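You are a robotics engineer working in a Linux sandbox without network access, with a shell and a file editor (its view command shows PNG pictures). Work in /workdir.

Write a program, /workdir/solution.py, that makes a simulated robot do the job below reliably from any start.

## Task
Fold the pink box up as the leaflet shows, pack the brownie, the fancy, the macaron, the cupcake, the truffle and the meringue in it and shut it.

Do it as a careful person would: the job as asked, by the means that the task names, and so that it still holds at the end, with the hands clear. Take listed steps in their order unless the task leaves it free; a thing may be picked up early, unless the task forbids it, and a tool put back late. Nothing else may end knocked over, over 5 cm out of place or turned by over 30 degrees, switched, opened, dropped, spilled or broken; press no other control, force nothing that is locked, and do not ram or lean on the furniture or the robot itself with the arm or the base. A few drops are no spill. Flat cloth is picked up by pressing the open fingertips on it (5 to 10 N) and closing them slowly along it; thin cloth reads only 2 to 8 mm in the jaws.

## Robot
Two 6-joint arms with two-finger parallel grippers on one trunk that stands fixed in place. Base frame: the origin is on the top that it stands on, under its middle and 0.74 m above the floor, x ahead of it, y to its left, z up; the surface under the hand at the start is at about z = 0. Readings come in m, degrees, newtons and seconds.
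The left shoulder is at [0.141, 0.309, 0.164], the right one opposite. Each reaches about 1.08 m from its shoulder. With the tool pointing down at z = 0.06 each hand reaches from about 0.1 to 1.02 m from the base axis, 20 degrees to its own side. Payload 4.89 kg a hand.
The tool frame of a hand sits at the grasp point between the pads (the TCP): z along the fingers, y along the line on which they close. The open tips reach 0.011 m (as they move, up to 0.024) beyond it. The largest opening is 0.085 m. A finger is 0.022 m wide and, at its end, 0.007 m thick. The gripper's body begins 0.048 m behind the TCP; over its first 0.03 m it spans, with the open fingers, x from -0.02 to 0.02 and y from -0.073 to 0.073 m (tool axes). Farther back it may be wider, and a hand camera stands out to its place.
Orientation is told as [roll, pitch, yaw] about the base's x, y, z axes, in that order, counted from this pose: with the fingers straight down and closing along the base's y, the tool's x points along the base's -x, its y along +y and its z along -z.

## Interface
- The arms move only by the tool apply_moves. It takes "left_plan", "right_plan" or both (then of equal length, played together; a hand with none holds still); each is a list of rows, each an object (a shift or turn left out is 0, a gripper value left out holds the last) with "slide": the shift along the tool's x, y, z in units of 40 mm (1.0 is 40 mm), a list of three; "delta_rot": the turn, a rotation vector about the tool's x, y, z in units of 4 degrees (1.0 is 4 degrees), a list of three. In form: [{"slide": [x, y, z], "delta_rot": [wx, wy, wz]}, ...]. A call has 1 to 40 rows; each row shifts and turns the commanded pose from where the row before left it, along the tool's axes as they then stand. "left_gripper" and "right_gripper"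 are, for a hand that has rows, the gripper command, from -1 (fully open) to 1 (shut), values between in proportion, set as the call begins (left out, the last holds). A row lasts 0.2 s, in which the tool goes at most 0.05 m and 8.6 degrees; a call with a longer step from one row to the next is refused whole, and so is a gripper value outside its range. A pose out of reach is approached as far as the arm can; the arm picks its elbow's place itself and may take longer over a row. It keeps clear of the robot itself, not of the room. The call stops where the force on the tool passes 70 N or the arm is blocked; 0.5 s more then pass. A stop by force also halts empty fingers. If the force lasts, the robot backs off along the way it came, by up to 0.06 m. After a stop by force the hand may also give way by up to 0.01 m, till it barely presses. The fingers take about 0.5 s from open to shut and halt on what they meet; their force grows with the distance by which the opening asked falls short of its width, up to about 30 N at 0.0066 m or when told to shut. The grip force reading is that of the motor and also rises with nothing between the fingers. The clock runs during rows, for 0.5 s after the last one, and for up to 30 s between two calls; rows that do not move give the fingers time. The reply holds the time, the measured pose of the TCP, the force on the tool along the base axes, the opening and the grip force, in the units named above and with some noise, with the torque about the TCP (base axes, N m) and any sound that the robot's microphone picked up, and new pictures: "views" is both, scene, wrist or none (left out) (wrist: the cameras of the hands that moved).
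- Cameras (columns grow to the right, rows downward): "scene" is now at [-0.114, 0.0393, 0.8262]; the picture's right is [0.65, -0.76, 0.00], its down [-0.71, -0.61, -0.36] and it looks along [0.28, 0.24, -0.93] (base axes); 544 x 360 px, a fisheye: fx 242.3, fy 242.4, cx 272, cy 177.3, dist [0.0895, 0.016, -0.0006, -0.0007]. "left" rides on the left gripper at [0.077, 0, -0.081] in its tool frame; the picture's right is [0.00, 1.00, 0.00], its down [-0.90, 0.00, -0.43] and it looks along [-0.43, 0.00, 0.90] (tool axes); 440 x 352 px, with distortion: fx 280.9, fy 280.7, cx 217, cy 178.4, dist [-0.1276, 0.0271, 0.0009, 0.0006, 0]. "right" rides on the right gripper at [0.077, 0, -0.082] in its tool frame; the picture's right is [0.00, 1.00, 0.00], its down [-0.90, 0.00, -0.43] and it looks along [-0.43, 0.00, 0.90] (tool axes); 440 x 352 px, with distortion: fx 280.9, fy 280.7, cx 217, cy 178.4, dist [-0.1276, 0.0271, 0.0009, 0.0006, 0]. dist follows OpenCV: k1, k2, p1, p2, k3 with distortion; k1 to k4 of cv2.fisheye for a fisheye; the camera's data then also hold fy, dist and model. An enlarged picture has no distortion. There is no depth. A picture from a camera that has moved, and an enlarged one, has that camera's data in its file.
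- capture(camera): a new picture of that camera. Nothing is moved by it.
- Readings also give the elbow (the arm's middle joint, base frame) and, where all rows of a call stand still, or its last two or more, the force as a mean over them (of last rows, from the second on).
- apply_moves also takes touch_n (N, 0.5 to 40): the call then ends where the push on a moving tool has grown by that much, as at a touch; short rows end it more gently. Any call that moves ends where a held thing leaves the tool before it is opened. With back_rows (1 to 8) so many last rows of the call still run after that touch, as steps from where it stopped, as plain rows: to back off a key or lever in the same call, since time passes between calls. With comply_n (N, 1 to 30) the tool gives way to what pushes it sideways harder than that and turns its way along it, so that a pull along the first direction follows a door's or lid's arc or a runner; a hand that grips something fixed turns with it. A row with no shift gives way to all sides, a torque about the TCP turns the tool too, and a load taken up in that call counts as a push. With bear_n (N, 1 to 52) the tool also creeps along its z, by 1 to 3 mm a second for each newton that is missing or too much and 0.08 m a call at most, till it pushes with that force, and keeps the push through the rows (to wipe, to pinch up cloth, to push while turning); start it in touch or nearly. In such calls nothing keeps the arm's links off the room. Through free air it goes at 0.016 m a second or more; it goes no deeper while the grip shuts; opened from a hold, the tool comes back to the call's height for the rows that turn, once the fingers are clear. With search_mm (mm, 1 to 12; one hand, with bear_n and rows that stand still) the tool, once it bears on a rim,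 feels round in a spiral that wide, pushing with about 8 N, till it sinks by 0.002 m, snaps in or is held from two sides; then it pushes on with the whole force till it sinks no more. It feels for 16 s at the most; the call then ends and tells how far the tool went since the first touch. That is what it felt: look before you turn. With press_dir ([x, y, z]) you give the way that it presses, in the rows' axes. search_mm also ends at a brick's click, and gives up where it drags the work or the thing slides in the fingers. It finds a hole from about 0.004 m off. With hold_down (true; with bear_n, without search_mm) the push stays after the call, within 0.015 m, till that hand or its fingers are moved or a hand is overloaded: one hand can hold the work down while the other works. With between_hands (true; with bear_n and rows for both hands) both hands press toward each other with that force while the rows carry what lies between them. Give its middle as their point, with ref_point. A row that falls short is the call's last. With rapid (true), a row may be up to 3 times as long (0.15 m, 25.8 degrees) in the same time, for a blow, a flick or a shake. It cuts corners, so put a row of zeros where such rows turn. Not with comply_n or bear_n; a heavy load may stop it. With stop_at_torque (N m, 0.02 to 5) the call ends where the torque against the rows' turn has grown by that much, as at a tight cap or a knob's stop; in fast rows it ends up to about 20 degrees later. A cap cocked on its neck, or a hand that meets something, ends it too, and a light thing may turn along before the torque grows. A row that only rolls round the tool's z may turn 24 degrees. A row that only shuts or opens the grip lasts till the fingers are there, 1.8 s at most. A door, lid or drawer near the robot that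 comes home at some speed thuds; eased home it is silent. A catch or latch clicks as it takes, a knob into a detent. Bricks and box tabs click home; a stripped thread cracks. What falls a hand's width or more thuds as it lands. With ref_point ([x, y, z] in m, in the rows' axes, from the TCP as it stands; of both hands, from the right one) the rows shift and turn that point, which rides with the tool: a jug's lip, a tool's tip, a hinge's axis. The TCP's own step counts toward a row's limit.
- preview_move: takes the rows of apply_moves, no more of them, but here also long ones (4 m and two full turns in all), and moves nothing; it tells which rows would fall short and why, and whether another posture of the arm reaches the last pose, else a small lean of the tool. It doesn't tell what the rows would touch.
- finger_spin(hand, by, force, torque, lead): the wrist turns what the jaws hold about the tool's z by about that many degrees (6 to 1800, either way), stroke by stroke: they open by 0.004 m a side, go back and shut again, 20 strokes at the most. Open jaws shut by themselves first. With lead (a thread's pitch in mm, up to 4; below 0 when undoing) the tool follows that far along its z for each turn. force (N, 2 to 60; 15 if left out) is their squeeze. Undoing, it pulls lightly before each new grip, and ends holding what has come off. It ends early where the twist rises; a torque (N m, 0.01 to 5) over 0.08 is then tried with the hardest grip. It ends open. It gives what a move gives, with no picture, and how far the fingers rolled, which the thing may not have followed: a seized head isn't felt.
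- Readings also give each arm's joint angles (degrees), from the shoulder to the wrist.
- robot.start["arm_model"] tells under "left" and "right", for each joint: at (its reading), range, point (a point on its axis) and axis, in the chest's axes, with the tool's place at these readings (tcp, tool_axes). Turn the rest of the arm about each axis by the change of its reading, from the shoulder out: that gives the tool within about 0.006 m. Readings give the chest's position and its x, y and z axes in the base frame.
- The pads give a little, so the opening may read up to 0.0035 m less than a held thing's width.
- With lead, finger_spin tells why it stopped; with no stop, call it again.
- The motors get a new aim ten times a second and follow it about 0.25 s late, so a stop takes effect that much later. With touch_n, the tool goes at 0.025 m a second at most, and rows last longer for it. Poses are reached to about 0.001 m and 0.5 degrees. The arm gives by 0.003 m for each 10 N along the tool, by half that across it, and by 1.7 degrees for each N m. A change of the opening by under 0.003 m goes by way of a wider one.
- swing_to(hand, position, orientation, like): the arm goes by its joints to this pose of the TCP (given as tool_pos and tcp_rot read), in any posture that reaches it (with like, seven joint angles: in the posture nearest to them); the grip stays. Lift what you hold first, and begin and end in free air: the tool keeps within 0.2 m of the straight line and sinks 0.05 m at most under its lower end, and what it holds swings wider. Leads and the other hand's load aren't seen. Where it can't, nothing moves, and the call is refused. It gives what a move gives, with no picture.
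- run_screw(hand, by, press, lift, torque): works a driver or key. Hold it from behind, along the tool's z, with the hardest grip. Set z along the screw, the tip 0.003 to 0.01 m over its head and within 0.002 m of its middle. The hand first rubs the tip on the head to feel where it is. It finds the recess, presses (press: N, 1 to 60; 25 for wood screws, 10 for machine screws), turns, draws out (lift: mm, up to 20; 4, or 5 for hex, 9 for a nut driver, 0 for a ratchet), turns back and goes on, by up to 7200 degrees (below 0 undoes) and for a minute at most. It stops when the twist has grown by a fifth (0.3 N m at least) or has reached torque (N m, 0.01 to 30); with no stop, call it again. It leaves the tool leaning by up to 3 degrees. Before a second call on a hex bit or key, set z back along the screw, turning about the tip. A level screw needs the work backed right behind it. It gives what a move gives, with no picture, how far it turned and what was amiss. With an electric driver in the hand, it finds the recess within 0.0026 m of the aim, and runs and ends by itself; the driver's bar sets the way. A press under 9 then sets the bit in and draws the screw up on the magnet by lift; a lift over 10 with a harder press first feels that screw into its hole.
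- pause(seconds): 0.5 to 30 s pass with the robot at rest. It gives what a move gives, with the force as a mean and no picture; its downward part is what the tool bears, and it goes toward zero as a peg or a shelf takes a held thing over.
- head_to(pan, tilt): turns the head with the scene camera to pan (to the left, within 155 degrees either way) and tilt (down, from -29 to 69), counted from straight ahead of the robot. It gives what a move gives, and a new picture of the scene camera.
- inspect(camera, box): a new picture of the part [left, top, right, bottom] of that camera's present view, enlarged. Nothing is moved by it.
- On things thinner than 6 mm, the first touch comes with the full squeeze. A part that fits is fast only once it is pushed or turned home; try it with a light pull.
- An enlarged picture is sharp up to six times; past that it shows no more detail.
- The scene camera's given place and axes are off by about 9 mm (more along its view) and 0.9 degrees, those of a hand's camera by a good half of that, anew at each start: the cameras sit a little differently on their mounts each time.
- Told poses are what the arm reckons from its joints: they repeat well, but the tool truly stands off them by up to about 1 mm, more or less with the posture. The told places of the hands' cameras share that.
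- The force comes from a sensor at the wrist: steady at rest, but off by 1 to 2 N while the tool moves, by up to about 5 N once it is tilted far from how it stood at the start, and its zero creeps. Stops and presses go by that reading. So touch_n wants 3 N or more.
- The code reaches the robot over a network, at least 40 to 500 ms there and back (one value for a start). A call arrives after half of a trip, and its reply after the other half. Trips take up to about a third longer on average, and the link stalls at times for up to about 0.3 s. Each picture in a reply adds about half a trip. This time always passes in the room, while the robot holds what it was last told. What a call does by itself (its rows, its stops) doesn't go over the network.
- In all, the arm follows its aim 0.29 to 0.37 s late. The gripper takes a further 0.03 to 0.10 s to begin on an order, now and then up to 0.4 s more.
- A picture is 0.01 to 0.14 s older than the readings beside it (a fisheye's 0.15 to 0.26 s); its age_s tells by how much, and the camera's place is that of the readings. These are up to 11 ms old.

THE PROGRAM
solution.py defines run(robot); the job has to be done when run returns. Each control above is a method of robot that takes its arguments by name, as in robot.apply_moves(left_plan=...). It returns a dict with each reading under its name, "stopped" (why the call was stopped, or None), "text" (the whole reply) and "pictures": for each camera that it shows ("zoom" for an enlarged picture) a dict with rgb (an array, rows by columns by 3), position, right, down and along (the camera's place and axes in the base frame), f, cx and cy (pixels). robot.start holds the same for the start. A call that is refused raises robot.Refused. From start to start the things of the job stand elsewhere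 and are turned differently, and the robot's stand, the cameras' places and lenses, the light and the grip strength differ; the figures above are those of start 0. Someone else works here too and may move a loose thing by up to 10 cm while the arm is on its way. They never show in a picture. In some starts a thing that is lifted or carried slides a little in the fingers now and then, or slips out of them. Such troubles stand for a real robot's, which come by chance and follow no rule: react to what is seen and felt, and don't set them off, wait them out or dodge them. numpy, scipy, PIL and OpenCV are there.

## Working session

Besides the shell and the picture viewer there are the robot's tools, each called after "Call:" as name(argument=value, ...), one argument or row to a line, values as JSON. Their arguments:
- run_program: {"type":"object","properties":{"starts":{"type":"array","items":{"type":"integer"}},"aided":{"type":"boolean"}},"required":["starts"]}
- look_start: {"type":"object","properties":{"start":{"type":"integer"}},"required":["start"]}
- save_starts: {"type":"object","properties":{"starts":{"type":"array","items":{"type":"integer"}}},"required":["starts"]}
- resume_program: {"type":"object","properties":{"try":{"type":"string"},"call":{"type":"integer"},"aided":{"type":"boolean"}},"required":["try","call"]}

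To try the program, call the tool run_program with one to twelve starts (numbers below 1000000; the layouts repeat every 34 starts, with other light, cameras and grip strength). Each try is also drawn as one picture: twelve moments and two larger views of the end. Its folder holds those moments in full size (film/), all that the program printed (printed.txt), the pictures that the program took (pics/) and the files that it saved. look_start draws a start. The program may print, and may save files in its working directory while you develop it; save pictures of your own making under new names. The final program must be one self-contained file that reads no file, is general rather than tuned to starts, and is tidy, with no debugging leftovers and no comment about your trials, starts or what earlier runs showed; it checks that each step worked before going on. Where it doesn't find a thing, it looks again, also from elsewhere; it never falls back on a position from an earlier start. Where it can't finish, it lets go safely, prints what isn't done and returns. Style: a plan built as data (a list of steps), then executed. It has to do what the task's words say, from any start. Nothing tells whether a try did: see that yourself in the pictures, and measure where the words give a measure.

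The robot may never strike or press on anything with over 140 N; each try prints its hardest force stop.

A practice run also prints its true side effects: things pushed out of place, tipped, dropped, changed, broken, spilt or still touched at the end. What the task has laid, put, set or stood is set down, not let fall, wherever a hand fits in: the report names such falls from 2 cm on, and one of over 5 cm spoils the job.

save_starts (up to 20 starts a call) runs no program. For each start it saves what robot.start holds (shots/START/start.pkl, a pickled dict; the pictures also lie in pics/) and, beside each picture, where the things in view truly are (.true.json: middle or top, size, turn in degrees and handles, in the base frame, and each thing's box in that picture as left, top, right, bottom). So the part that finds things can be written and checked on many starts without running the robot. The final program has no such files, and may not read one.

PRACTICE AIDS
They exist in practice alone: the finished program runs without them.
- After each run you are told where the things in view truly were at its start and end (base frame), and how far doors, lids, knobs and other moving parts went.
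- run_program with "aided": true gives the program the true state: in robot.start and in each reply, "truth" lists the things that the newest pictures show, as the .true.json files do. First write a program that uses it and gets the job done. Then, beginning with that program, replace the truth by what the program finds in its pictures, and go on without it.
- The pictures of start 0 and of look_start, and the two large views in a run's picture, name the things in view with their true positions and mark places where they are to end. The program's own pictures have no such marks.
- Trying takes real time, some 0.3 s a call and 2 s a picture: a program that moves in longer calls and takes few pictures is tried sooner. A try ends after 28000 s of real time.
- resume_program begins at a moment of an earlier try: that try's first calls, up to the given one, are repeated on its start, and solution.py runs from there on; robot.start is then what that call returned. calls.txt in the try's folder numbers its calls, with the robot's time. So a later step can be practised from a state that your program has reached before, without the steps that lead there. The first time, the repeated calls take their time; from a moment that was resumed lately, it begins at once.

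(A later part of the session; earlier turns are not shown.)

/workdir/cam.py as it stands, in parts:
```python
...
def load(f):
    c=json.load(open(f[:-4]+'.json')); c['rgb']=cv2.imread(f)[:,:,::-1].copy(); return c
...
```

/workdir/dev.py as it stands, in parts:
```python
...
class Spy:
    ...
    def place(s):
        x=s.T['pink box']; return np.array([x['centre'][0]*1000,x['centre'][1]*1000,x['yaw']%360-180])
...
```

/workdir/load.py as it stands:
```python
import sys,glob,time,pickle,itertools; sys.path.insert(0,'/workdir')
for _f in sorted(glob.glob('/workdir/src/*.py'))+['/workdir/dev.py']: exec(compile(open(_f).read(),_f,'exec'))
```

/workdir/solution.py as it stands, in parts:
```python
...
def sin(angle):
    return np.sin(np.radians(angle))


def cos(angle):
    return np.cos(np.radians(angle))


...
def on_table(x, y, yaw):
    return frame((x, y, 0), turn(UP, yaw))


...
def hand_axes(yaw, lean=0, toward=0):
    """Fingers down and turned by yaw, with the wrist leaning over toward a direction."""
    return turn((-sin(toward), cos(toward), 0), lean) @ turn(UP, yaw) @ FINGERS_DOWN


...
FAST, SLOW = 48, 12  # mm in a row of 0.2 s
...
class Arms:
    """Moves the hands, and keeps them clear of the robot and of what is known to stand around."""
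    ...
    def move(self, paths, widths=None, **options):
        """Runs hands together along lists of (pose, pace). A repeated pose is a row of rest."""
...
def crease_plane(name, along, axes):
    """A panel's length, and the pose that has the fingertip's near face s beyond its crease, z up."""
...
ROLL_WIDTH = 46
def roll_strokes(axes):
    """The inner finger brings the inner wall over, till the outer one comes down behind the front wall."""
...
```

```bash
cd /workdir && cat sur.py tmp/s4.py opt.py cam.py mont.py; ls runs; cat runs/025_start3/printed.txt | tail -20; cat runs/025_start3/calls.txt | tail -15
```

```text
"""My own rough stand-in for the box and two floating hands (design aid only)."""
import numpy as np, mujoco, cv2
from scipy.spatial.transform import Rotation as Rot
import arm
R0=np.diag([-1.,1,-1]); TH=1.6
def mir(P): return [(-x,y) for x,y in P][::-1]
FE=[(103.5,77.3),(152.5,77.3),(152.5,116),(142,136),(103.5,136)]
BE=[(103.5,-78.5),(103.5,-137),(142,-137),(152.5,-118),(152.5,-78.5)]
WG=[(97.5,-138),(97.5,-279),(141.5,-263),(141.5,-186),(128,-159),(116,-146),(105,-140)]
def rc(x0,x1,y0,y1): return [(x0,y0),(x1,y0),(x1,y1),(x0,y1)]
# name,parent,pivot,axis,poly,len
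PARTS=[('base',None,(0,0),None,rc(-101,101,-80,79),0),
('left side','base',(101,0),(0,-1,0),rc(101,153.5,-78.5,77.3),156),('right side','base',(-101,0),(0,1,0),rc(-153.5,-101,-78.5,77.3),156),
('left front ear','left side',(127,77.3),(1,0,0),FE,49),('right front ear','right side',(-127,77.3),(1,0,0),mir(FE),49),
('left back ear','left side',(127,-78.3),(-1,0,0),BE,49),('right back ear','right side',(-127,-78.3),(-1,0,0),mir(BE),49),
('front wall','base',(0,79.3),(1,0,0),rc(-101,101,79.3,131.7),202),('wall top','front wall',(0,131.7),(1,0,0),rc(-99,99,131.7,135.9),200),
('inner wall','wall top',(0,135.9),(1,0,0),[(-99,135.9),(99,135.9),(96,186),(-96,186)],198),
('back wall','base',(0,-80),(-1,0,0),rc(-101,101,-132,-80),202),('lid','back wall',(0,-132),(-1,0,0),rc(-97.5,97.5,-284,-132),195),
('left lid wing','lid',(97.5,-208),(0,-1,0),WG,141),('right lid wing','lid',(-97.5,-208),(0,1,0),mir(WG),141),
('lid flap','lid',(0,-284),(-1,0,0),[(-93,-284),(-82,-328),(82,-328),(93,-284)],186)]
SWEETS={'brownie':('box',(.023,.017,.011),(75,42,35)),'fancy':('box',(.02,.02,.012),(225,200,120)),'macaron':('cylinder',(.0205,.0115),(160,195,140)),'cupcake':('cylinder',(.02,.0185),(230,160,190)),'truffle':('cylinder',(.0155,.0135),(80,40,30)),'meringue':('cylinder',(.02,.0155),(235,225,220))}
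def xml(box,mu,cc,sweets):
    A='';
    def body(n,pp):
        nonlocal A
        _,_,pv,ax,poly,L=[p for p in PARTS if p[0]==n][0]
        v=' '.join(f'{(x-pv[0])/1000} {(y-pv[1])/1000} {z*TH/2000}' for x,y in poly for z in (-1,1))
        A+=f'<mesh name="{n}" vertex="{v}"/>'
        if ax is None: s=f'<body name="{n}" pos="{box[0]} {box[1]} {TH/2000}" euler="0 0 {box[2]}"><freejoint/>'
        else: s=f'<body name="{n}" pos="{(pv[0]-pp[0])/1000} {(pv[1]-pp[1])/1000} 0"><joint name="{n}" axis="{ax[0]} {ax[1]} {ax[2]}" armature="2e-5" damping="{L*2e-5}" stiffness="1" range="-90 175" frictionloss="{L*2e-5}"/>'
        P=np.array(poly)-pv
        if len(poly)==4 and len(set(P[:,0]))==2: g=f'type="box" pos="{P[:,0].mean()/1000} {P[:,1].mean()/1000} 0" size="{np.ptp(P[:,0])/2000} {np.ptp(P[:,1])/2000} {TH/2000}"'
        else: g=f'type="mesh" mesh="{n}"'
        s+=f'<geom name="{n}" {g} density="250" friction="{cc}"/>'
        return s+''.join(body(p[0],pv) for p in PARTS if p[1]==n)+'</body>'
    b=body('base',None); H=''
    for s in (1,-1): A+=f'<mesh name="fol{s}" vertex="'+' '.join(f'{x*k} {s*y} {z}' for k in(1,-1) for x,y,z in((.008,.007,-.006),(.008,.0125,-.006),(.0135,.031,-.043),(.0135,.005,-.045)))+'"/>'
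    for h in ('left','right'):
        H+=f'<body name="{h}" gravcomp="1">'+''.join(f'<joint name="{h}{i}" type="slide" axis="{a}" stiffness="{k}" damping="250" armature="3"/>' for i,(a,k) in enumerate((('1 0 0',5000),('0 1 0',5000),('0 0 1',3000))))+f'<joint name="{h}r" type="ball" stiffness="150" damping="5" armature=".04"/>'
        H+=f'<geom name="{h} body" type="box" size=".036 .036 .04" pos="0 0 -.145" mass=".01"/><geom name="{h} palm" type="box" size=".02 .04 .03" pos="0 0 -.08" mass=".01"/><geom name="{h} cam" type="box" size=".018 .02 .017" pos=".082 0 -.101" mass=".001"/><geom name="{h} back" type="box" size=".012 .016 .019" pos="-.043 0 -.104" mass=".001"/>'
        for s in (1,-1):
            H+=f'<body gravcomp="1"><joint name="{h}f{s}" type="slide" axis="0 {s} 0" stiffness="9000" damping="60" armature=".1"/><joint name="{h}z{s}" type="slide" axis="0 0 1" stiffness="40000" damping="300" armature=".5"/>'
            H+=f'<geom name="{h} pad{s}" type="box" size=".011 .0034 .019" pos="0 {s*.0034} -.019" mass=".02" friction="{mu}" priority="1"/><geom name="{h} plate{s}" type="mesh" mesh="fol{s}" mass=".01" friction=".5"/>'
            H+=f'<geom name="{h} knuckle{s}" type="box" size=".015 .015 .009" pos="0 {s*.017} -.050" mass=".01"/><geom name="{h} link{s}" type="box" size=".018 .008 .024" pos="0 {s*.039} -.07" euler="{s*33} 0 0" mass=".01"/></body>'
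        H+='</body>'
    S=''.join(f'<body name="{n}" pos="{p[0]} {p[1]} {SWEETS[n][1][-1]}" euler="0 0 {p[2]}"><freejoint/><geom name="{n}" type="{SWEETS[n][0]}" size="{" ".join(map(str,SWEETS[n][1]))}" mass=".02" friction=".6" condim="4"/></body>' for n,p in sweets.items())
    return f'<mujoco><option timestep="0.002" cone="elliptic" impratio="10" integrator="implicitfast"/><default><geom solref=".004 1" solimp=".98 .999 .0005"/></default><asset>{A}</asset><worldbody><geom name="table" type="plane" size="1 1 1" friction=".55" priority="2"/>{b}{H}{S}</worldbody><equality><joint name="l1" joint1="front wall" polycoef="1.5708 0 0 0 0" active="false" solref=".004 1"/><joint name="l2" joint1="wall top" polycoef="1.5708 0 0 0 0" active="false" solref=".004 1" solimp=".99 .999 .001"/><joint name="l3" joint1="inner wall" polycoef="1.5708 0 0 0 0" active="false" solref=".004 1" solimp=".99 .999 .001"/></equality></mujoco>'
class Refused(Exception): pass
class Sur:
    Refused=Refused
    def __init__(s,box,mu=.7,cc=.4,sweets={},left=(.4,.4,.3),right=(.5,-.1,.3),keep=.55):
        s.m=m=mujoco.MjModel.from_xml_string(xml(box,mu,cc,sweets)); s.d=mujoco.MjData(m); s.keep=keep; s.hard=0; s.sweets=sweets
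        s.J=np.array([m.joint(p[0]).id for p in PARTS[1:]]); s.Q=m.jnt_qposadr[s.J]; s.L=np.array([p[5] for p in PARTS[1:]])/1000
        s.mx=np.zeros(len(s.J)); s.rest=np.zeros(len(s.J))
        s.cmd={'left':(np.array(left),R0),'right':(np.array(right),R0)}; s.w={'left':.085,'right':.085}; s.wc=dict(s.w); s.touch={}; s.film=[]; s.filming=0; s.sound=False; s.off={'left':np.zeros(3),'right':np.zeros(3)}
        s.adr={h:(m.joint(h+'0').qposadr[0],[m.joint(f'{h}f{k}').qposadr[0] for k in (1,-1)]) for h in s.w}
        for h in s.cmd: s.aim(h,*s.cmd[h],jump=True)
        s.tick(10); s.start=s.reply()
    def set_angles(s,**a):
        for k,v in a.items():
            i=[''.join(w[0] for w in p[0].split()) for p in PARTS[1:]].index(k); s.mx[i]=v; s.rest[i]=s.keep*(v-12); s.d.qpos[s.Q[i]]=np.radians(s.rest[i])
    def aim(s,h,p,R,jump=False):
        a,f=s.adr[h]; q=np.zeros(4); mujoco.mju_mat2Quat(q,np.ascontiguousarray(R).ravel())
        for t in [s.m.qpos_spring]+([s.d.qpos] if jump else []):
            t[a:a+3]=p+s.off[h]; t[a+3:a+7]=q
            for k in f: t[k]=s.w[h]/2; t[k+1]=arm.tip_reach(max(s.opening(h) if not jump else s.w[h],0))
    def opening(s,h): return s.d.qpos[s.adr[h][1]].sum()
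    def tick(s,n):
        a=np.degrees(s.d.qpos[s.Q]); s.mx=np.maximum(s.mx,np.abs(a)); el=np.maximum(12,s.mx-s.keep*(s.mx-12))
        s.rest=np.clip(s.rest,a-el,a+el); s.m.qpos_spring[s.Q]=np.radians(s.rest); s.m.jnt_stiffness[s.J]=s.L*(.55+s.hard*s.mx)/np.radians(el)
        mujoco.mj_step(s.m,s.d,n)
        if not s.d.eq_active[0]:
            b=s.d.body('base'); w=s.d.body('inner wall'); t=b.xmat.reshape(3,3).T@(w.xpos+w.xmat.reshape(3,3)@[0,.052,0]-b.xpos)
            if abs(t[1]-.0751)<.002 and abs(t[2])<.003: s.d.eq_active[:]=1; s.sound=True
    def pose(s,h):
        b=s.d.body(h); return b.xpos.copy()-s.off[h],b.xmat.reshape(3,3).copy()
    def force(s,h):
        a=s.adr[h][0]; v=s.m.joint(h+'0').dofadr[0]; return s.d.qfrc_constraint[v:v+3].copy()
    def run(s,A,Bp,T,touch=None):
        n=max(1,int(round(T/.01))); dR={h:Rot.from_rotvec(Rot.from_matrix(A[h][1].T@Bp[h][1]).as_rotvec()/n).as_matrix() for h in A}; R={h:A[h][1] for h in A}
        for i in range(n):
            for h in A:
                R[h]=R[h]@dR[h]; s.w[h]+=np.clip(max(s.wc[h],s.opening(h)-.0066)-s.w[h],-.0017,.0017)
                s.cmd[h]=(A[h][0]+(Bp[h][0]-A[h][0])*(i+1)/n,R[h]); s.aim(h,*s.cmd[h])
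            s.tick(5)
            if touch and any(np.linalg.norm(s.force(h)-f)>touch[0] for h,f in touch[1].items()): return True
        for i,c in enumerate(s.d.contact):
            k=(s.m.geom(c.geom1).name,s.m.geom(c.geom2).name); f=np.zeros(6); mujoco.mj_contactForce(s.m,s.d,i,f); s.touch[k]=max(s.touch.get(k,0),f[0])
        if s.filming: s.film.append(s.polys())
    def apply_moves(s,left_plan=None,right_plan=None,left_gripper=None,right_gripper=None,views=None,touch_n=None,**k):
        P={'left':left_plan,'right':right_plan}; stopped=None
        for h,g in (('left',left_gripper),('right',right_gripper)):
            if g is not None:
                assert P[h]; s.wc[h]=(1-g)/2*.085 if g<1 else -.005
        n=len(left_plan or right_plan); assert 1<=n<=40
        touch=(touch_n,{h:s.force(h) for h in P if P[h]}) if touch_n else None
        for i in range(n):
            A=dict(s.cmd); Bp=dict(A); T=.2
            for h in P:
                if P[h]:
                    d=np.array(P[h][i].get('slide',[0,0,0]))*.04; w=np.array(P[h][i].get('delta_rot',[0,0,0]))*4.
                    if np.linalg.norm(d)>.0501 or np.linalg.norm(w)>(24 if np.abs(d).max()+np.abs(w[:2]).max()<1e-9 else 8.601): raise Refused('step')
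                    Bp[h]=(A[h][0]+A[h][1]@d,A[h][1]@Rot.from_rotvec(np.radians(w)).as_matrix())
                    if touch: T=max(T,np.linalg.norm(d)/.025)
            if s.run(A,Bp,T,touch): stopped='the force on the tool changed by as much as was asked'; break
            s.row_done()
            if max(np.linalg.norm(s.force(h)) for h in P)>70: stopped='force'; break
        s.run(dict(s.cmd),dict(s.cmd),.3); s.d.time+=.45
        return s.reply(stopped,views,[h for h in P if P[h]])
    def row_done(s): pass
    def pause(s,seconds):
        s.run(dict(s.cmd),dict(s.cmd),.3); return s.reply()
    def reply(s,stopped=None,views=None,moved=()):
        r={'stopped':stopped,'text':'sound: a click' if s.sound else 'time_s','time_s':s.d.time,'pictures':{}}; s.sound=False
        for h in s.w:
            p,R=s.pose(h); r[h+'_tool_pos']=p.round(4).tolist(); r[h+'_tcp_rot']=Rot.from_matrix(R@R0).as_euler('xyz',degrees=True).round(1).tolist(); r[h+'_wrist_force']=s.force(h).round(1).tolist(); r[h+'_opening']=max(0,s.opening(h)); r[h+'_grasp_force']=max(0,(s.opening(h)-s.w[h])*4500)
        def thing(n,k):
            b=s.d.body(k); M=b.xmat.reshape(3,3)
            return {'name':n,'centre':b.xpos.round(3).tolist(),'yaw':np.degrees(np.arctan2(M[1,0],M[0,0]))+(180 if k=='base' else 0),'tilt':round(np.degrees(np.arccos(min(1,M[2,2]))))}
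        r['truth']=[thing('pink box','base')]+[thing(n,n) for n in s.sweets]+[{'name':'pink box '+p[0],'now':np.degrees(s.d.qpos[q])} for p,q in zip(PARTS[1:],s.Q)]
        return r
    def polys(s):
        out=[]
        def prism(P,z0,z1,o,M,col):
            lo=np.array([(x,y,z0) for x,y in P])@M.T+o; hi=np.array([(x,y,z1) for x,y in P])@M.T+o
            out.extend([(lo,col),(hi,col)]+[(np.array([lo[i-1],lo[i],hi[i],hi[i-1]]),col) for i in range(len(P))])
        for n,_,pv,_,poly,_ in PARTS:
            b=s.d.body(n); prism((np.array(poly)-pv)/1000,-TH/2000,TH/2000,b.xpos.copy(),b.xmat.reshape(3,3).copy(),n)
        for g in range(s.m.ngeom):
            n=s.m.geom(g).name; z=s.m.geom_size[g]; o=s.d.geom_xpos[g].copy(); M=s.d.geom_xmat[g].reshape(3,3).copy()
            if n in SWEETS and SWEETS[n][0]!='box': prism([(z[0]*np.cos(t),z[0]*np.sin(t)) for t in np.arange(16)*np.pi/8],-z[1],z[1],o,M,n)
            elif 'plate' in n: pass
            elif n!='table' and n not in [p[0] for p in PARTS]: prism(rc(-z[0],z[0],-z[1],z[1]),-z[2],z[2],o,M,n)
        return out
    def report(s):
        print('   contacts',{f'{a}|{b}':round(float(v),1) for (a,b),v in s.touch.items() if v>.3 and a!='table' and not ('pad' in a and 'pad' in b and a[0]==b[0])}); s.touch={}
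def draw(polys,at,az,el,span=.3,size=300):
    a,e=np.radians([az,el]); z=-np.array([np.cos(a)*np.cos(e),np.sin(a)*np.cos(e),np.sin(e)]); x=np.array([-np.sin(a),np.cos(a),0]); y=np.cross(z,x)
    im=np.full((size,size,3),235,np.uint8); Z=np.full((size,size),1e9); U,V=np.meshgrid(np.arange(size),np.arange(size))
    for P,n in polys:
        Q=(P-at)@np.array([x,y,z]).T*size/span+size/2; N=np.cross(Q[1]-Q[0],Q[2]-Q[1]); N/=np.linalg.norm(N)+1e-12
        if abs(N[2])<.02: continue
        m=np.zeros((size,size),np.uint8); pts=[(Q[:,:2]*16).astype(np.int32)]; cv2.fillPoly(m,pts,1,shift=4); cv2.polylines(m,pts,True,2,shift=4)
        k=np.nonzero(m); d=np.clip(Q[0,2]-(N[0]*(k[1]-Q[0,0])+N[1]*(k[0]-Q[0,1]))/N[2],Q[:,2].min(),Q[:,2].max()); ok=d<Z[k]; k=(k[0][ok],k[1][ok]); Z[k]=d[ok]
        col=np.array(SWEETS[n][2][::-1] if n in SWEETS else (90,200,255) if 'ear' in n else (230,160,220) if 'wing' in n or 'flap' in n or 'inner' in n else (170,150,240) if n in [p[0] for p in PARTS] else (150,120,100) if n[0]=='l' else (100,140,100))
        im[k]=(col*(.6+.4*abs(N@[.3,.4,.866])))[None]*np.where(m[k]==2,.6,1)[:,None]
    return im
def sheet(film,at,views,n=6,span=.3,out='tmp/m.png',size=260):
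    idx=np.linspace(0,len(film)-1,n).astype(int)
    cv2.imwrite(out,np.vstack([np.hstack([draw(film[i],np.array(at),*v,span=span,size=size) for i in idx]) for v in views]))
import sys; sys.path.insert(0,'/workdir')
from load import *; import sur
def hold(A,x,y,ax): 
    p=tip_pose((x,y,CARD+tip_extent(ax,UP)-8),ax); A.move({'right':[(raised(A.aim['right'],80),FAST),(raised(p,80),FAST),(p,20)]},{'right':0})
for mu,cc in ((.8,.25),(.8,.6),(.8,.4)):
  try:
    S=sur.Sur((0,0,0),mu=mu,cc=cc,left=(0,.2,.2),right=(0,-.1,.1)); S.set_angles(ls=137,rs=137,lfe=116,rfe=116,lbe=130,rbe=130,iw=32); R=Spy(S,True); A=Arms(R)
    hold(A,0,-40,hand_axes(270,30,270))
    st=front_strokes(hand_axes(270)); A.move({'left':st[0][:1]+st[0][-2:]},{'left':0}); R.quiet=False; f='left'
    A.move({f:st[1]}); A.move({f:st[2]})
    st=roll_strokes(0); R.quiet=True; A.move({f:st[0][:2]},{f:ROLL_WIDTH}); R.quiet=False; S.filming=1
    A.move({f:st[0][2:]})
    for s in st[1]: A.move({f:[s]})
    A.move({f:[(A.aim[f],9)]*3,'right':[(raised(A.aim['right'],30),30)]},{f:0})
  except Trouble as e: print(e)
sur.sheet(S.film,(0,.1,.06),[(0,0)],span=.22,n=14,size=200)
im=cv2.imread('tmp/m.png'); cv2.imwrite('tmp/m.png',np.vstack([im[:,:1400],im[:,1400:]]))
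from load import *
class _R: start={h+k:v for h in HANDS for k,v in (('_tcp_rot',[0,0,0]),('_tool_pos',[.4,0,.3]),('_opening',0))}
A=Arms(_R); A.leaflet=(280,-180,0)
def leaflet_of(t):
    th=t['yaw']+90; return (t['centre'][0]*1000-96.5*cos(th),t['centre'][1]*1000-96.5*sin(th),th)
def hold_pose(x,y,ax,press=0): return tip_pose((x,y,CARD+tip_extent(ax,UP)-press),ax)
def shapes(h,place,P,w=0):
    return A.room(h,arm_joints(h,on_table(*place)@np.array(P)),w)
def keys(strokes,n=7):
    P=np.array([p for s in strokes for p,_ in s]); c=P[:,:3,3]-P[:,:3,2]*150; pick=[0]
    while len(pick)<n: pick.append(np.min(norm(c[:,None]-c[pick]),1).argmax())
    return P[pick]
HO=[(y,l,t) for l in (0,15,30,45) for t in (range(0,360,30) if l else [0]) for y in (range(0,360,45) if l<40 else (t,t+180))]
def holders(holds,states):
    E=np.concatenate([box_edges((0,0,0),a) for a in states]); E=E[E[:,:,2].max(1)>10]
    H=[(p,o) for p in holds for o in HO]; P=np.array([hold_pose(*p,hand_axes(*o)) for p,o in H])
    C=P[:,None,None,:3,3]+np.einsum('nij,cej->ncei',P[:,:3,:3],hand_capsules(0))
    ok=capsule_gaps(C,RADII[8:],E,0).min((1,2),initial=99)>8
    return [h for h,o in zip(H,ok) if o],P[ok]
def best(place,F,H,hands=HANDS,nf=14,nh=30,cap=30,w=0):
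    """F: list of (label,penalty,keyposes); H: from holders"""
    res=(-99,); rng=np.random.default_rng(0)
    for f in hands:
        n=len(F[0][2]); gf,CF=shapes(f,place,np.concatenate([o[2] for o in F]),w); gf=gf.reshape(-1,n).min(1); CF=CF.reshape(-1,n,16,2,3)
        fi=np.nonzero(gf>0)[0]
        if not len(fi): continue
        gh,CH=shapes(OTHER[f],place,H[1]); hi=np.nonzero(gh>0)[0]
        if not len(hi): continue
        pf=np.array([o[1] for o in F]); ph=np.array([o[1][1]*.06 for o in H[0]])
        def ev(fi,hi):
            G=capsule_gaps(CF[fi][:,None,:,0:14],RADII[0:14],CH[hi][None,:,None,0:14],RADII[0:14]).min((2,3,4)); G=np.minimum(G,np.minimum(gf[fi,None],gh[None,hi]))
            sc=np.minimum(G,cap)-pf[fi,None]-ph[None,hi]; i,j=np.unravel_index(sc.argmax(),sc.shape); return sc[i,j],G[i,j],fi[i],hi[j]
        r=ev(rng.permutation(fi)[:nf],rng.permutation(hi)[:nh])
        for k in range(2): r=ev(np.array([r[2]]),hi); r=ev(fi,np.array([r[3]]))
        if r[0]>res[0]: res=(round(r[0],1),round(r[1],1),f,F[r[2]][0],*H[0][r[3]])
    return res
def fold_opts(name,alongs,faces=(0,180),sides=(0,-15,15,-30,30)):
    a0=atan2(*PANELS[name].outward[::-1]); F=[]
    for al in alongs:
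        for y in faces:
            for s in sides:
                o=(int(a0+y)%360,abs(s),int(a0+90*np.sign(s))%360 if s else 0); F.append(((al,o),abs(s)*.25+abs(al)*.02,keys(fold_strokes(name,al,hand_axes(*o),141 if 'side' in name else 172),5)))
    return F
def ear_opts(name,yaws=range(0,360,45),leans=(0,12,24)):
    return [((y,l,t),l*.3,keys(ear_strokes(name,hand_axes(y,l,t),135),6)) for y in yaws for l in leans for t in (range(0,360,45) if l else [0])]
def box_gap(place,states):
    g=99
    for a in states:
        E=box_edges(place,a); P=np.concatenate([np.linspace(e[0],e[1],12) for e in E]); up=P[P[:,2]>1.2]
        Q=carry(np.linalg.inv(on_table(*A.leaflet)),P)
        g=min(g,(Q[:,2]*sin(33)-Q[:,0]*cos(33)).min(),(norm(up[:,:2])-50)[up[:,2]<50].min(initial=99),(norm(up[:,:2]-[60,-420])-75).min(initial=99),capsule_gaps(E,np.zeros(len(E)),MAST[1:],MAST_RADII[1:]).min())
    return g
S2={'left side':70,'right side':70}; S3=dict(S2,**{f'{a} {b} ear':70 for a in HANDS for b in('front','back')})
S5=dict(S3,**{k:90 for k in('left side','right side','left front ear','right front ear','front wall','wall top','inner wall')})
sw=lambda S,k:[dict(S,**{k:a}) for a in(10,45,90)]
grid=lambda xs,ys:[(x,y) for x in xs for y in ys]
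import numpy as np, cv2, json
def load(f):
    c=json.load(open(f[:-4]+'.json')); c['rgb']=cv2.imread(f)[:,:,::-1].copy(); return c
def project(c,P):
    P=np.asarray(P,float); d=P-np.array(c['position'])
    x=d@np.array(c['right']); y=d@np.array(c['down']); z=d@np.array(c['along'])
    z=np.maximum(z,1e-3); a=x/z; b=y/z; k=c.get('dist')
    if c.get('model')=='fisheye':
        r=np.hypot(a,b)+1e-12; t=np.arctan(r); s=t*(1+k[0]*t**2+k[1]*t**4+k[2]*t**6+k[3]*t**8)/r; a,b=a*s,b*s
    elif k is not None:
        r2=a*a+b*b; s=1+k[0]*r2+k[1]*r2**2+k[4]*r2**3
        a,b=a*s+2*k[2]*a*b+k[3]*(r2+2*a*a),b*s+k[2]*(r2+2*b*b)+2*k[3]*a*b
    return np.stack([c['f']*a+c['cx'],c.get('fy',c['f'])*b+c['cy']],-1)
def rect(c,o,th,xr,yr,res,z=0.002):
    X,Y=np.meshgrid(np.arange(xr[1],xr[0],-res),np.arange(yr[1],yr[0],-res),indexing='ij')
    t=np.radians(th); P=np.stack([o[0]+X*np.cos(t)-Y*np.sin(t),o[1]+X*np.sin(t)+Y*np.cos(t),X*0+z],-1)
    uv=project(c,P).astype(np.float32)
    return cv2.remap(c['rgb'],uv[...,0],uv[...,1],cv2.INTER_CUBIC)
def grid(im,xr,yr,res,step=0.05):
    im=im.copy()
    for x in np.arange(np.ceil(xr[0]/step),xr[1]/step)*step:
        r=int(round((xr[1]-x)/res)); im[min(r,len(im)-1),::4]=(0,0,255); cv2.putText(im,f'{x*1000:.0f}',(0,r),0,.4,(255,255,0))
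    for y in np.arange(np.ceil(yr[0]/step),yr[1]/step)*step:
        r=int(round((yr[1]-y)/res)); im[::4,min(r,im.shape[1]-1)]=(0,0,255); cv2.putText(im,f'{y*1000:.0f}',(r,10),0,.4,(255,255,0))
    return im
import sys,cv2,numpy as np
# mont.py out cols [scale] files...
out=sys.argv[1]; cols=int(sys.argv[2]); sc=float(sys.argv[3]); fs=sys.argv[4:]
ims=[cv2.imread(f) for f in fs]
ims=[cv2.resize(i,None,fx=sc,fy=sc,interpolation=cv2.INTER_CUBIC if sc>1 else cv2.INTER_AREA) for i in ims]
H=max(i.shape[0] for i in ims);W=max(i.shape[1] for i in ims)
rows=(len(ims)+cols-1)//cols
M=np.zeros((rows*H,cols*W,3),np.uint8)
for k,i in enumerate(ims):
    cv2.putText(i,fs[k].split('/')[-1][:-4],(3,14),cv2.FONT_HERSHEY_SIMPLEX,0.5,(0,255,255),1)
    M[k//cols*H:k//cols*H+i.shape[0],k%cols*W:k%cols*W+i.shape[1]]=i
cv2.imwrite(out,M)
002_start1
003_start11
005_start11
006_start11
007_start3
008_start3
009_start3
010_start3
011_start3
012_start3
013_start3
014_start3
015_start3
016_start3
017_start3
018_start3
019_start3
020_start3
021_start3
022_start3
023_start3
024_start3
025_start3
91 L3 o20 F[0,-1,0] R o20 F[0,0,0] B[ 96. -203. -2.] t0 lbe=64 ls=69 lfe=56 rs=68
drag left 19 [ 196.9 -206.5   54.2]
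94 L10 o46 F[-1,-1,0] R o20 F[0,0,0] B[ 96. -203. -2.] t0 ls=69 lbe=64 lfe=56 rfe=57 rs=68
98 L12 o2 F[1,1,4] R o20 F[0,0,0] B[ 109. -221. -27.] t0 ls=90 lbe=66 lfe=56 rfe=57 rs=68
100 L4 o46 F[0,-1,-1] R o20 F[1,0,0] B[ 109. -221. -27.] t0 ls=69 lbe=67 lfe=56 rfe=57 rs=68
102 L8 o50 F[-1,0,0] R8 o20 F[0,0,0] B[ 109. -221. -27.] t0 rs=68 lbe=67 rfe=57 ls=69
108 L20 o3 F[0,-2,3] R o20 F[0,0,0] B[ 98. -192. -14.] t0 rbe=128 rs=85 rfe=57 lbe=67 ls=69 lfe=56
110 L9 o2 F[0,0,3] R o20 F[0,0,0] B[ 100. -192. -14.] t0 rbe=60 rs=82 lbe=67 rfe=57 ls=69
112 L3 o20 F[0,0,-1] R o20 F[0,0,0] B[ 100. -192. -14.] t0 rbe=60 rs=69 lbe=67 rfe=57 ls=69
drag left 19 [ 198.  -216.4   54.2]
114 L10 o46 F[-1,-1,0] R o20 F[0,0,-1] B[ 100. -192. -14.] t0 ls=69 lbe=67 lfe=56 rfe=57 rbe=60 rs=69
118 L9 o2 F[-1,2,4] R o20 F[0,0,0] B[ 108. -209. -20.] t0 ls=89 lbe=67 lfe=56 rfe=57 rbe=60 rs=68
120 L4 o46 F[0,0,0] R o20 F[0,0,-1] B[ 108. -210. -20.] t0 ls=69 lbe=67 lfe=56 rfe=57 rbe=60 rs=68
125 L21 o0 F[0,-1,0] R21 o0 F[0,-8,26] B[ 108. -209. -20.] t0 rs=68 rbe=60 rfe=57 lbe=67 ls=69 lfe=56
131 L24 o0 F[0,0,0] R o0 F[-2,-9,27] B[ 107. -210. -20.] t0 iw=11 rs=68 rbe=60 rfe=57 lbe=67 lfe=56 ls=69
134 L9 o0 F[0,3,0] R o0 F[-2,-8,27] B[ 107. -210. -20.] t0 iw=45 wt=14 rs=68 rbe=60 lfe=56 rfe=57 lbe=67 ls=69
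135 L2 o0 F[2,2,0] R o0 F[-2,-8,26] B[ 107. -210. -20.] t0 iw=72 wt=13 fw=7 rs=68 rbe=60 rfe=57 lfe=56 lbe=67 ls=69
136 L3 o0 F[2,3,2] R o0 F[-2,-8,27] B[ 107. -210. -20.] t0 iw=97 wt=13 fw=31 rs=69 rbe=60 rfe=78 lfe=77 lbe=67 ls=70
137 L3 o0 F[0,-1,0] R o0 F[-2,-7,26] B[ 107. -210. -20.] t0 rs=68 iw=49 fw=16 rbe=60 rfe=60 lfe=59 lbe=67 ls=68
139 L2 o0 F[-1,-1,-1] R o0 F[-2,-7,26] B[ 107. -210. -20.] t0 rs=68 rbe=60 fw=16 iw=49 lfe=58 rfe=60 lbe=67 ls=68
32 102.3 s apply_moves
33 107.6 s apply_moves
34 110.2 s apply_moves
35 111.7 s apply_moves
36 114.5 s apply_moves
37 117.9 s apply_moves
38 120.3 s apply_moves
39 125.3 s apply_moves
40 125.4 s capture
41 131.0 s apply_moves
42 133.6 s apply_moves
43 134.7 s apply_moves
44 136.1 s apply_moves
45 137.4 s apply_moves
46 138.6 s apply_moves
```

View /workdir/start0/pics/000_scene.png

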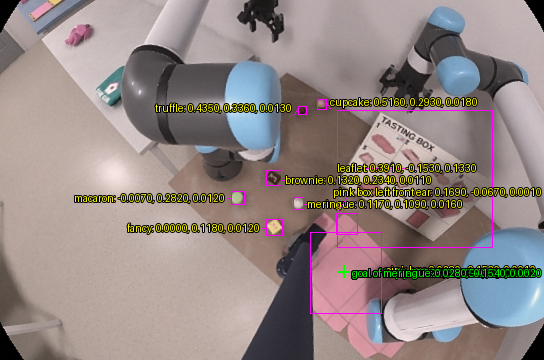

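```bash
cd /workdir && python3 -c "
import json,glob
seen={}
for f in glob.glob('shots/*/pics/*.true.json'):
    d=json.load(open(f))
    for t in (d if isinstance(d,list) else d.get('things',d)):
        seen.setdefault(t['name'],t)
for k,v in seen.items():
    if 'box' in k: print(json.dumps(v)[:330])
"; grep -l "ls=1[3-9]" runs/*/printed.txt; grep -h "ls=1[3-9]\|rs=1[3-9]" runs/*/printed.txt | cut -c1-200 | head -20
```

```text
{"name": "pink box", "centre": [0.152, -0.25, 0.001], "size": [0.202, 0.159, 0.002], "yaw": 178.0, "tilt": 0, "foot_top_z": [0.0, 0.002], "box": [350, 239, 416, 311]}
{"name": "pink box inside", "top": [0.152, -0.251, 0.002], "size": [0.176, 0.126], "yaw": 178.0}
{"name": "pink box left front ear", "centre": [0.283, -0.149, 0.001], "handles": [[0.273, -0.126, 0.001]], "moves": "turns", "axis": [1.0, -0.04, 0.0], "pivot": [0.282, -0.178, 0.001], "now": -0.0, "shut_open": [90.0, 0.0], "box": [363, 224, 383, 243]}
{"name": "pink box left side", "centre": [0.279, -0.255, 0.001], "moves": "turns", "axis": [-0.04, -1.0, 0.0], "pivot": [0.253, -0.254, 0.001], "now": 0.0, "shut_open": [90.0, 0.0], "box": [377, 228, 420, 267]}
{"name": "pink box left back ear", "centre": [0.305, -0.283, 0.001], "handles": [[0.301, -0.307, 0.001]], "moves": "turns", "axis": [-0.96, -0.29, 0.0], "pivot": [0.297, -0.256, 0.001], "now": 0.0, "shut_open": [90.0, 0.0], "box": [380, 179, 395, 193]}
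{"name": "pink box left lid wing", "centre": [0.327, -0.387, 0.001], "handles": [[0.347, -0.395, 0.001]], "moves": "turns", "axis": [0.29, -0.96, 0.0], "pivot": [0.307, -0.39, 0.001], "now": 0.0, "shut_open": [90.0, 0.0], "box": [396, 184, 428, 197]}
{"name": "pink box inner wall", "centre": [0.191, -0.088, 0.001], "handles": [[0.202, -0.074, 0.001]], "moves": "turns", "axis": [0.79, -0.61, 0.0], "pivot": [0.176, -0.108, 0.001], "now": -0.0, "shut_open": [90.0, 0.0], "box": [244, 157, 276, 210]}
{"name": "pink box wall top", "centre": [0.174, -0.11, 0.001], "moves": "turns", "axis": [0.79, -0.61, 0.0], "pivot": [0.173, -0.112, 0.001], "now": -0.0, "shut_open": [90.0, 0.0], "box": [258, 161, 277, 211]}
{"name": "pink box front wall", "centre": [0.157, -0.132, 0.001], "moves": "turns", "axis": [0.79, -0.61, 0.0], "pivot": [0.141, -0.153, 0.001], "now": -0.0, "shut_open": [90.0, 0.0], "box": [259, 160, 291, 216]}
{"name": "pink box back wall", "centre": [0.213, -0.262, 0.001], "moves": "turns", "axis": [-0.9, -0.44, 0.0], "pivot": [0.201, -0.239, 0.001], "now": -0.0, "shut_open": [90.0, 0.0], "box": [321, 152, 359, 203]}
runs/013_start3/printed.txt
runs/014_start3/printed.txt
runs/016_start3/printed.txt
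runs/021_start3/printed.txt
45 L F[-2.3,-0.5,11.0] R e[ 0.9 -0.3 0.3] o0.0 F[5.3,-1.8,-1.1] B[0.189, -0.04, 0.001] -4 t0 ls=18
45 L F[-2.2,-0.1,11.3] R e[-0.7 -0.3 0. ] o0.0 F[0.1,-0.2,0.3] B[0.189, -0.04, 0.001] -4 t0 ls=17
52 L F[-1.6,0.1,10.9] R e[ 1.1 -0.3 0.9] o0.0 F[6.4,0.0,2.8] B[0.189, -0.04, 0.001] -4 t0 ls=144 lbe=-10 lfe=-10
56 L F[-1.5,0.7,10.5] R e[ 2.3 -0.3 4.7] o0.0 F[7.5,-3.4,14.5] B[0.189, -0.04, 0.001] -4 t0 ls=152 lbe=-29 lfe=-29
61 L F[-1.4,-0.1,10.7] R e[ 2.5 -0.2 11. ] o0.0 F[2.0,-3.5,31.7] B[0.189, -0.04, 0.001] -4 t0 ls=161 lbe=-63 lfe=-63
23 L24 o0 F[0,-1,0] R o0 F[-4,-3,17] B[ 76. -188. 5.] t0 ls=15
27 L17 o0 F[1,-1,2] R o0 F[-4,-3,16] B[ 76. -188. 5.] t0 ls=137
38 L o0 F[4,1,12] R24 o0 F[0,0,0] B[ 81. -189. 5.] t0 ls=69 rs=13
42 L o0 F[4,1,12] R17 o0 F[-2,1,1] B[ 81. -189. 5.] t0 rs=137 ls=69
```

```bash
cd /workdir && cat > mk.sh <<'E'
#!/bin/bash
cat src/*.py dev.py exp_common.py $1 > solution.py && python3 -m py_compile solution.py && echo built
E
chmod +x mk.sh; cat > e4.py <<'E'
def run(robot):
    R=Spy(robot); A=Arms(R); A.leaflet=(349,-258,-14); R.capture(camera='scene')
    B=on_table(*R.place()); f='left'; ax=hand_axes(270)
    def go(path,w=None,**k): A.move({f:[(B@p,v) for p,v in path]},None if w is None else {f:w},**k)
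    _,at=crease_plane('front wall',0,ax)
    go([(at(100.7,0),4.5)]+[(at(100*cos(a),100*sin(a)-a/6),SLOW) for a in range(6,49,6)])
    for a in (58,68): go([(at(100*cos(a),100*sin(a)-a/6),SLOW)])
    go([(at(112,60),30),(at(112,0),30)])
    go([(at(52,0),15),(at(46,0),6)])
    for a in (25,45,65,85,100,110): go([(at(46*cos(a)+.8*sin(a),42*sin(a)-6*cos(a)),10)])
    go([(at(90,70),20),(at(100,100),FAST)])
    st=roll_strokes(0)
    go(st[0][:2],ROLL_WIDTH,views='both')
    for s in st[0][2:]+st[1]: go([s])
    R.capture(camera='left')
E
./mk.sh e4.py
```

```text
built
```

Call:
resume_program(
  try="runs/025_start3",
  call=41,
  aided=true,
)

```text
start 3: the program crashed; ended at 165 s after 24 calls; force stops 1, the hardest at 73 N; side effects: cake box is still touched; cake box inner is still touched; picture: runs/026_start3/film.png
truly, at the start (base frame, m): pink box middle [0.152, -0.25, 0.001], turned 178.0 degrees; brownie middle [0.348, 0.095, 0.011], turned -62.0 degrees; pink box inside top [0.152, -0.251, 0.002], turned 178.0 degrees; fancy middle [0.019, 0.157, 0.012], turned -146.0 degrees; macaron middle [0.381, 0.004, 0.012], turned 34.0 degrees; cupcake middle [0.42, 0.401, 0.018], turned -161.0 degrees; meringue middle [0.462, 0.159, 0.016], turned -152.0 degrees; leaflet middle [0.443, -0.281, 0.133], turned -104.0 degrees; plug middle [0.25, 0.34, 0.014], turned -168.0 degrees; pink box left front ear middle [0.283, -0.149, 0.001], turned to -0.0 degrees (shut 90.0, open 0.0); pink box left side middle [0.279, -0.255, 0.001], turned to 0.0 degrees (shut 90.0, open 0.0)
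truly, at the end (base frame, m): pink box middle [0.107, -0.212, 0.001], turned 159.0 degrees; pink box inside top [0.107, -0.213, 0.002], turned 159.0 degrees; fancy middle [0.019, 0.157, 0.012], turned -146.0 degrees; truffle middle [0.148, 0.302, 0.013], turned -97.0 degrees; pink box wall top middle [0.132, -0.146, 0.055], turned to 5.9 degrees (shut 90.0, open 0.0); pink box inner wall middle [0.125, -0.166, 0.073], turned to 36.9 degrees (shut 90.0, open 0.0); pink box front wall middle [0.134, -0.142, 0.027], turned to 99.4 degrees (shut 90.0, open 0.0); pink box right side middle [0.004, -0.172, 0.025], turned to 67.8 degrees (shut 90.0, open 0.0); pink box right back ear middle [-0.008, -0.265, 0.034], turned to 59.6 degrees (shut 90.0, open 0.0); pink box right front ear middle [0.05, -0.12, 0.035], turned to 113.7 degrees (shut 90.0, open 0.0); pink box back wall middle [0.069, -0.311, 0.001], turned to 0.2 degrees (shut 90.0, open 0.0); pink box left back ear middle [0.157, -0.325, 0.034], turned to 66.8 degrees (shut 90.0, open 0.0); pink box left side middle [0.211, -0.252, 0.025], turned to 67.9 degrees (shut 90.0, open 0.0); pink box lid middle [0.033, -0.406, 0.001], turned to -0.3 degrees (shut 90.0, open 0.0); pink box lid flap middle [-0.002, -0.497, 0.001], turned to 0.0 degrees (shut 90.0, open 0.0); leaflet middle [0.443, -0.281, 0.133], turned -104.0 degrees
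truly, parts that move: pink box left front ear turns from 90 (shut) to 0 (open) degrees: -0 at the start, -0 to 131.3 on the way, 113.4 at the end; pink box left side turns from 90 (shut) to 0 (open) degrees: 0 at the start, 0 to 89.9 on the way, 67.9 at the end; pink box front wall turns from 90 (shut) to 0 (open) degrees: 0.9 at the start, 0 to 111.8 on the way, 99.4 at the end; pink box wall top turns from 90 (shut) to 0 (open) degrees: 0.1 at the start, -2.8 to 13.8 on the way, 5.9 at the end; pink box inner wall turns from 90 (shut) to 0 (open) degrees: -0 at the start, -0 to 57.5 on the way, 36.9 at the end; pink box right side turns from 90 (shut) to 0 (open) degrees: 68.3 at the start, 57.9 to 84.7 on the way, 67.8 at the end; pink box back wall turns from 90 (shut) to 0 (open) degrees: -0 at the start, -0 to 0.3 on the way, 0.2 at the end; pink box right back ear turns from 90 (shut) to 0 (open) degrees: -0.1 at the start, -0.1 to 127.5 on the way, 59.6 at the end
 t0 rs=59 iw=23 rbe=60 wt=1 fw=53 lbe=67 ls=59 lfe=68
153 L15 o32 F[1,-1,-1] R o0 F[-1,-5,25] B[ 108. -209. -20.] t0 rs=59 iw=23 rbe=60 wt=1 fw=53 rfe=68 lbe=67 lfe=68 ls=59
154 L4 o32 F[1,-1,0] R o0 F[-1,-5,25] B[ 108. -209. -20.] t0 iw=23 wt=1 rs=59 fw=53 rbe=60 rfe=68 lfe=68 lbe=67 ls=59
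156 L3 o32 F[0,0,0] R o0 F[-1,-5,25] B[ 108. -209. -20.] t0 iw=28 wt=2 fw=71 rs=59 rbe=60 rfe=79 lfe=79 lbe=67 ls=59
157 L2 o32 F[0,0,-1] R o0 F[-1,-5,25] B[ 108. -209. -20.] t0 iw=29 wt=3 fw=83 rs=59 rbe=60 rfe=88 lfe=88 lbe=67 ls=59
158 L2 o32 F[1,0,0] R o0 F[-1,-5,25] B[ 108. -209. -20.] t0 iw=33 wt=4 fw=92 rs=60 rbe=60 rfe=101 lfe=101 lbe=67 ls=60
159 L1 o32 F[1,-1,2] R o0 F[-1,-4,25] B[ 108. -209. -20.] t0 iw=44 wt=7 fw=93 rs=61 rbe=60 rfe=108 lfe=108 lbe=67 ls=61
160 L1 o34 F[-1,5,19] R o0 F[-2,-4,24] B[ 108. -209. -20.] t0 iw=46 wt=8 fw=93 rs=61 rbe=60 rfe=109 lfe=109 lbe=67 ls=62
161 L1 o38 F[-3,5,30] R o0 F[-2,-2,23] B[ 108. -209. -20.] t0 iw=49 wt=9 fw=90 rs=63 rbe=60 rfe=106 lfe=106 lbe=67 ls=63
163 L2 o38 F[0,1,4] R o0 F[-1,-5,26] B[ 108. -209. -20.] t0 wt=5 iw=34 fw=100 rs=65 rbe=60 rfe=115 lfe=115 ls=66 lbe=67
164 L2 o36 F[4,20,26] R o0 F[-1,-4,23] B[ 108. -209. -20.] t0 wt=5 iw=36 fw=100 rs=66 rbe=60 lfe=115 rfe=115 ls=66 lbe=67
  !! ['stops so far: 1, the hardest at 73 N', 'stopped in row 2 (left hand): the force on the tool passed its limit at 73 N (the readings are from after the stop); the commanded pose is now the mea']
165 L2 o36 F[-1,2,3] R o0 F[0,0,5] B[ 107. -212. -21.] t0 wt=6 iw=37 fw=99 rs=68 rbe=60 lfe=113 rfe=113 lbe=67 ls=68
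Traceback (most recent call last):
  File "solution.py", line 537, in run
    for s in st[0][2:]+st[1]: go([s])
                              ~~^^^^^
  File "solution.py", line 527, in go
    def go(path,w=None,**k): A.move({f:[(B@p,v) for p,v in path]},None if w is None else {f:w},**k)
                             ~~~~~~^^^^^^^^^^^^^^^^^^^^^^^^^^^^^^^^^^^^^^^^^^^^^^^^^^^^^^^^^^^^^^^^
  File "solution.py", line 300, in move
    raise Trouble(f"a move was cut short: {self.reply['stopped'] or 'out of reach'}")
<run_path>.Trouble: a move was cut short: stopped in row 2 (left hand): the force on the tool passed its limit at 73 N (the readings are from after the stop); the commanded pose is now the measured one
```

```bash
cd /workdir; cat > pr.sh <<'E'
#!/bin/bash
# compact print of a run's output
sed -E 's/ (rbe|lbe)=[0-9]+//g; s/ t0//; s/\. / /g; s/\.\]/]/' runs/$1*/printed.txt | cut -c1-${2:-170}
E
chmod +x pr.sh; ./pr.sh 026 | head -13; ls runs/026_start3/pics runs/026_start3/film
```

```text
134 L11 o0 F[0,2,0] R o0 F[-3,-8,27] B[ 107 -210 -20] iw=29 wt=13 rs=68 fw=28 lfe=56 ls=69
135 L2 o0 F[1,2,0] R o0 F[-2,-8,26] B[ 107 -210 -20] iw=30 wt=14 rs=66 fw=38 lfe=59 ls=65
136 L2 o0 F[0,1,0] R o0 F[-2,-8,26] B[ 107 -210 -20] iw=28 wt=12 rs=60 fw=50 lfe=65 ls=60
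138 L5 o0 F[0,-1,0] R o0 F[-2,-7,26] B[ 107 -210 -20] iw=13 wt=1 rs=60 fw=20 lfe=58 ls=60
140 L5 o0 F[2,7,5] R o0 F[-2,-7,26] B[ 107 -210 -20] wt=13 fw=36 iw=58 rs=60 lfe=58 ls=60
141 L2 o0 F[0,0,-2] R o0 F[-2,-7,26] B[ 107 -210 -20] wt=8 iw=45 fw=45 rs=60 lfe=61 ls=59
142 L2 o0 F[-1,0,-1] R o0 F[-2,-6,26] B[ 108 -210 -20] wt=6 iw=36 fw=56 rs=58 lfe=69 ls=58
143 L2 o0 F[2,1,0] R o0 F[-2,-6,26] B[ 108 -210 -20] wt=4 iw=28 fw=71 rs=58 lfe=79 ls=58
145 L2 o0 F[0,1,-1] R o0 F[-2,-6,26] B[ 108 -210 -20] wt=3 iw=26 fw=87 rs=58 lfe=92 ls=58
146 L2 o0 F[1,2,-1] R o0 F[-2,-6,26] B[ 108 -210 -20] iw=24 fw=102 rs=60 lfe=115 ls=60
147 L1 o0 F[2,4,-1] R o0 F[-2,-7,26] B[ 108 -210 -20] wt=-3 iw=15 fw=112 rs=62 lfe=131 ls=62
149 L7 o0 F[-1,-1,-1] R o0 F[-2,-6,26] B[ 108 -209 -20] rs=59 iw=23 wt=1 fw=53 ls=59 lfe=68
153 L15 o32 F[1,-1,-1] R o0 F[-1,-5,25] B[ 108 -209 -20] rs=59 iw=23 wt=1 fw=53 rfe=68 lfe=68 ls=59
runs/026_start3/film:
00_71s.png
01_82s.png
02_87s.png
03_100s.png
04_108s.png
05_115s.png
06_125s.png
07_131s.png
08_138s.png
09_153s.png
10_161s.png
11_165s.png

runs/026_start3/pics:
063_scene.json
063_scene.png
078_left.json
078_left.png
078_scene.json
078_scene.png
```

```bash
cd /workdir && ./pr.sh 021; cat runs/021_start3/calls.txt; ./pr.sh 016 | tail -12
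```

```text
drag right 19 [ 283.6 -148.5   21.8]
4 L o85 F[-1,-1,-1] R14 o27 F[-2,-1,10] B[ 152 -250 -2]
8 L o85 F[0,-1,-1] R17 o26 F[0,0,0] B[ 87 -202 7]
drag right 20 [201.1 -81.2  21.8]
10 L o85 F[0,0,0] R5 o26 F[-2,-1,10] B[ 87 -202 7]
12 L o85 F[0,-1,0] R9 o26 F[0,0,-1] B[ 78 -188 6]
17 L20 o0 F[0,-1,0] R20 o0 F[0,-4,17] B[ 78 -188 6]
23 L24 o0 F[0,-1,0] R o0 F[-4,-3,17] B[ 76 -188 5] ls=15
27 L17 o0 F[1,-1,2] R o0 F[-4,-3,16] B[ 76 -188 5] ls=137
28 L4 o0 F[0,-1,-1] R o0 F[-4,-3,17] B[ 76 -188 5] ls=69
30 L o0 F[0,-1,-1] R2 o0 F[0,0,0] B[ 77 -188 5] ls=69
32 L10 o0 F[-1,3,14] R10 o0 F[0,0,0] B[ 77 -188 5] ls=69
38 L o0 F[4,1,12] R24 o0 F[0,0,0] B[ 81 -189 5] ls=69 rs=13
42 L o0 F[4,1,12] R17 o0 F[-2,1,1] B[ 81 -189 5] rs=137 ls=69
44 L o0 F[3,1,12] R4 o0 F[1,0,-1] B[ 81 -189 5] ls=69 rs=68
45 L2 o0 F[0,-2,0] R o0 F[0,0,-1] B[ 80 -188 5] rs=68
49 L15 o0 F[0,-1,0] R15 o0 F[0,-5,22] B[ 80 -188 5] rs=68
  !! ['stops so far: 1, the hardest at 70 N', 'stopped in row 13 (right hand): the force on the tool passed its limit at 70 N (the readings are from after the stop); the 
52 L13 o0 F[-1,-1,0] R o0 F[-1,-1,0] B[ 46 -217 7] lfe=9 rs=68 iw=1
Traceback (most recent call last):
  File "solution.py", line 526, in run
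    op(A,R,'left',ear_strokes('left front ear',H(90),125),(-60,-10),(90,15,90))
    ~~^^^^^^^^^^^^^^^^^^^^^^^^^^^^^^^^^^^^^^^^^^^^^^^^^^^^^^^^^^^^^^^^^^^^^^^^^
  File "solution.py", line 495, in op
    for s in begin(A,R,f,strokes,hold,hax): A.move({f:s})
                                            ~~~~~~^^^^^^^
  File "solution.py", line 300, in move
    raise Trouble(f"a move was cut short: {self.reply['stopped'] or 'out of reach'}")
<run_path>.Trouble: a move was cut short: stopped in row 13 (right hand): the force on the tool passed its limit at 70 N (the readings are from after the stop); the comma
1 3.7 s apply_moves
2 7.8 s apply_moves
3 9.8 s apply_moves
4 12.3 s apply_moves
5 17.2 s apply_moves
6 22.7 s apply_moves
7 26.9 s apply_moves
8 28.4 s apply_moves
9 29.6 s apply_moves
10 32.4 s apply_moves
11 37.9 s apply_moves
12 42.1 s apply_moves
13 43.6 s apply_moves
14 44.8 s apply_moves
15 48.6 s apply_moves
16 51.7 s apply_moves
38 L F[-1.0,0.6,11.0] R e[-0.2 0.3 0.8] o0.0 F[-0.1,0.4,1.4] B[0.189, -0.04, 0.001] -4 
44 L F[-2.0,0.1,11.0] R e[-0.1 -0.2 -0.2] o0.0 F[1.9,-0.6,-0.4] B[0.189, -0.04, 0.001] -4 ls=43
47 L F[-1.6,-0.3,11.1] R e[ 0.3 -0.1 0.6] o0.0 F[2.7,0.6,0.2] B[0.189, -0.04, 0.001] -4 ls=126
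49 L F[-1.9,0.2,11.2] R e[-0.1 -0.2 -0.3] o0.0 F[-0.2,0.2,-0.3] B[0.189, -0.04, 0.001] -4 ls=63
52 L F[-1.6,0.1,10.9] R e[ 1.1 -0.3 0.9] o0.0 F[6.4,0.0,2.8] B[0.189, -0.04, 0.001] -4 ls=144 lbe=-10 lfe=-10
54 L F[-1.2,0.5,10.5] R e[-0.6 -0 -0.2] o0.0 F[-0.3,-0.2,0.0] B[0.189, -0.04, 0.001] -4 ls=73
56 L F[-1.5,0.7,10.5] R e[ 2.3 -0.3 4.7] o0.0 F[7.5,-3.4,14.5] B[0.189, -0.04, 0.001] -4 ls=152 lbe=-29 lfe=-29
59 L F[-1.2,0.2,11.0] R e[-0.8 -0.5 -0.2] o0.0 F[-0.1,0.2,-0.1] B[0.189, -0.04, 0.001] -4 ls=79 lbe=-15 lfe=-15
61 L F[-1.4,-0.1,10.7] R e[ 2.5 -0.2 11 ] o0.0 F[2.0,-3.5,31.7] B[0.189, -0.04, 0.001] -4 ls=161 lbe=-63 lfe=-63
64 L F[-1.3,1.8,11.5] R e[-0.5 -0.3 -0.6] o0.0 F[-0.1,-0.3,0.2] B[0.186, -0.04, 0.001] -4 ls=85 lbe=-36 lfe=-33
65 L F[-0.9,2.3,11.5] R e[-0.4 -0.2 0.4] o0.0 F[-0.5,-0.3,-0.2] B[0.186, -0.04, 0.001] -4 ls=85 lbe=-36 lfe=-33
```

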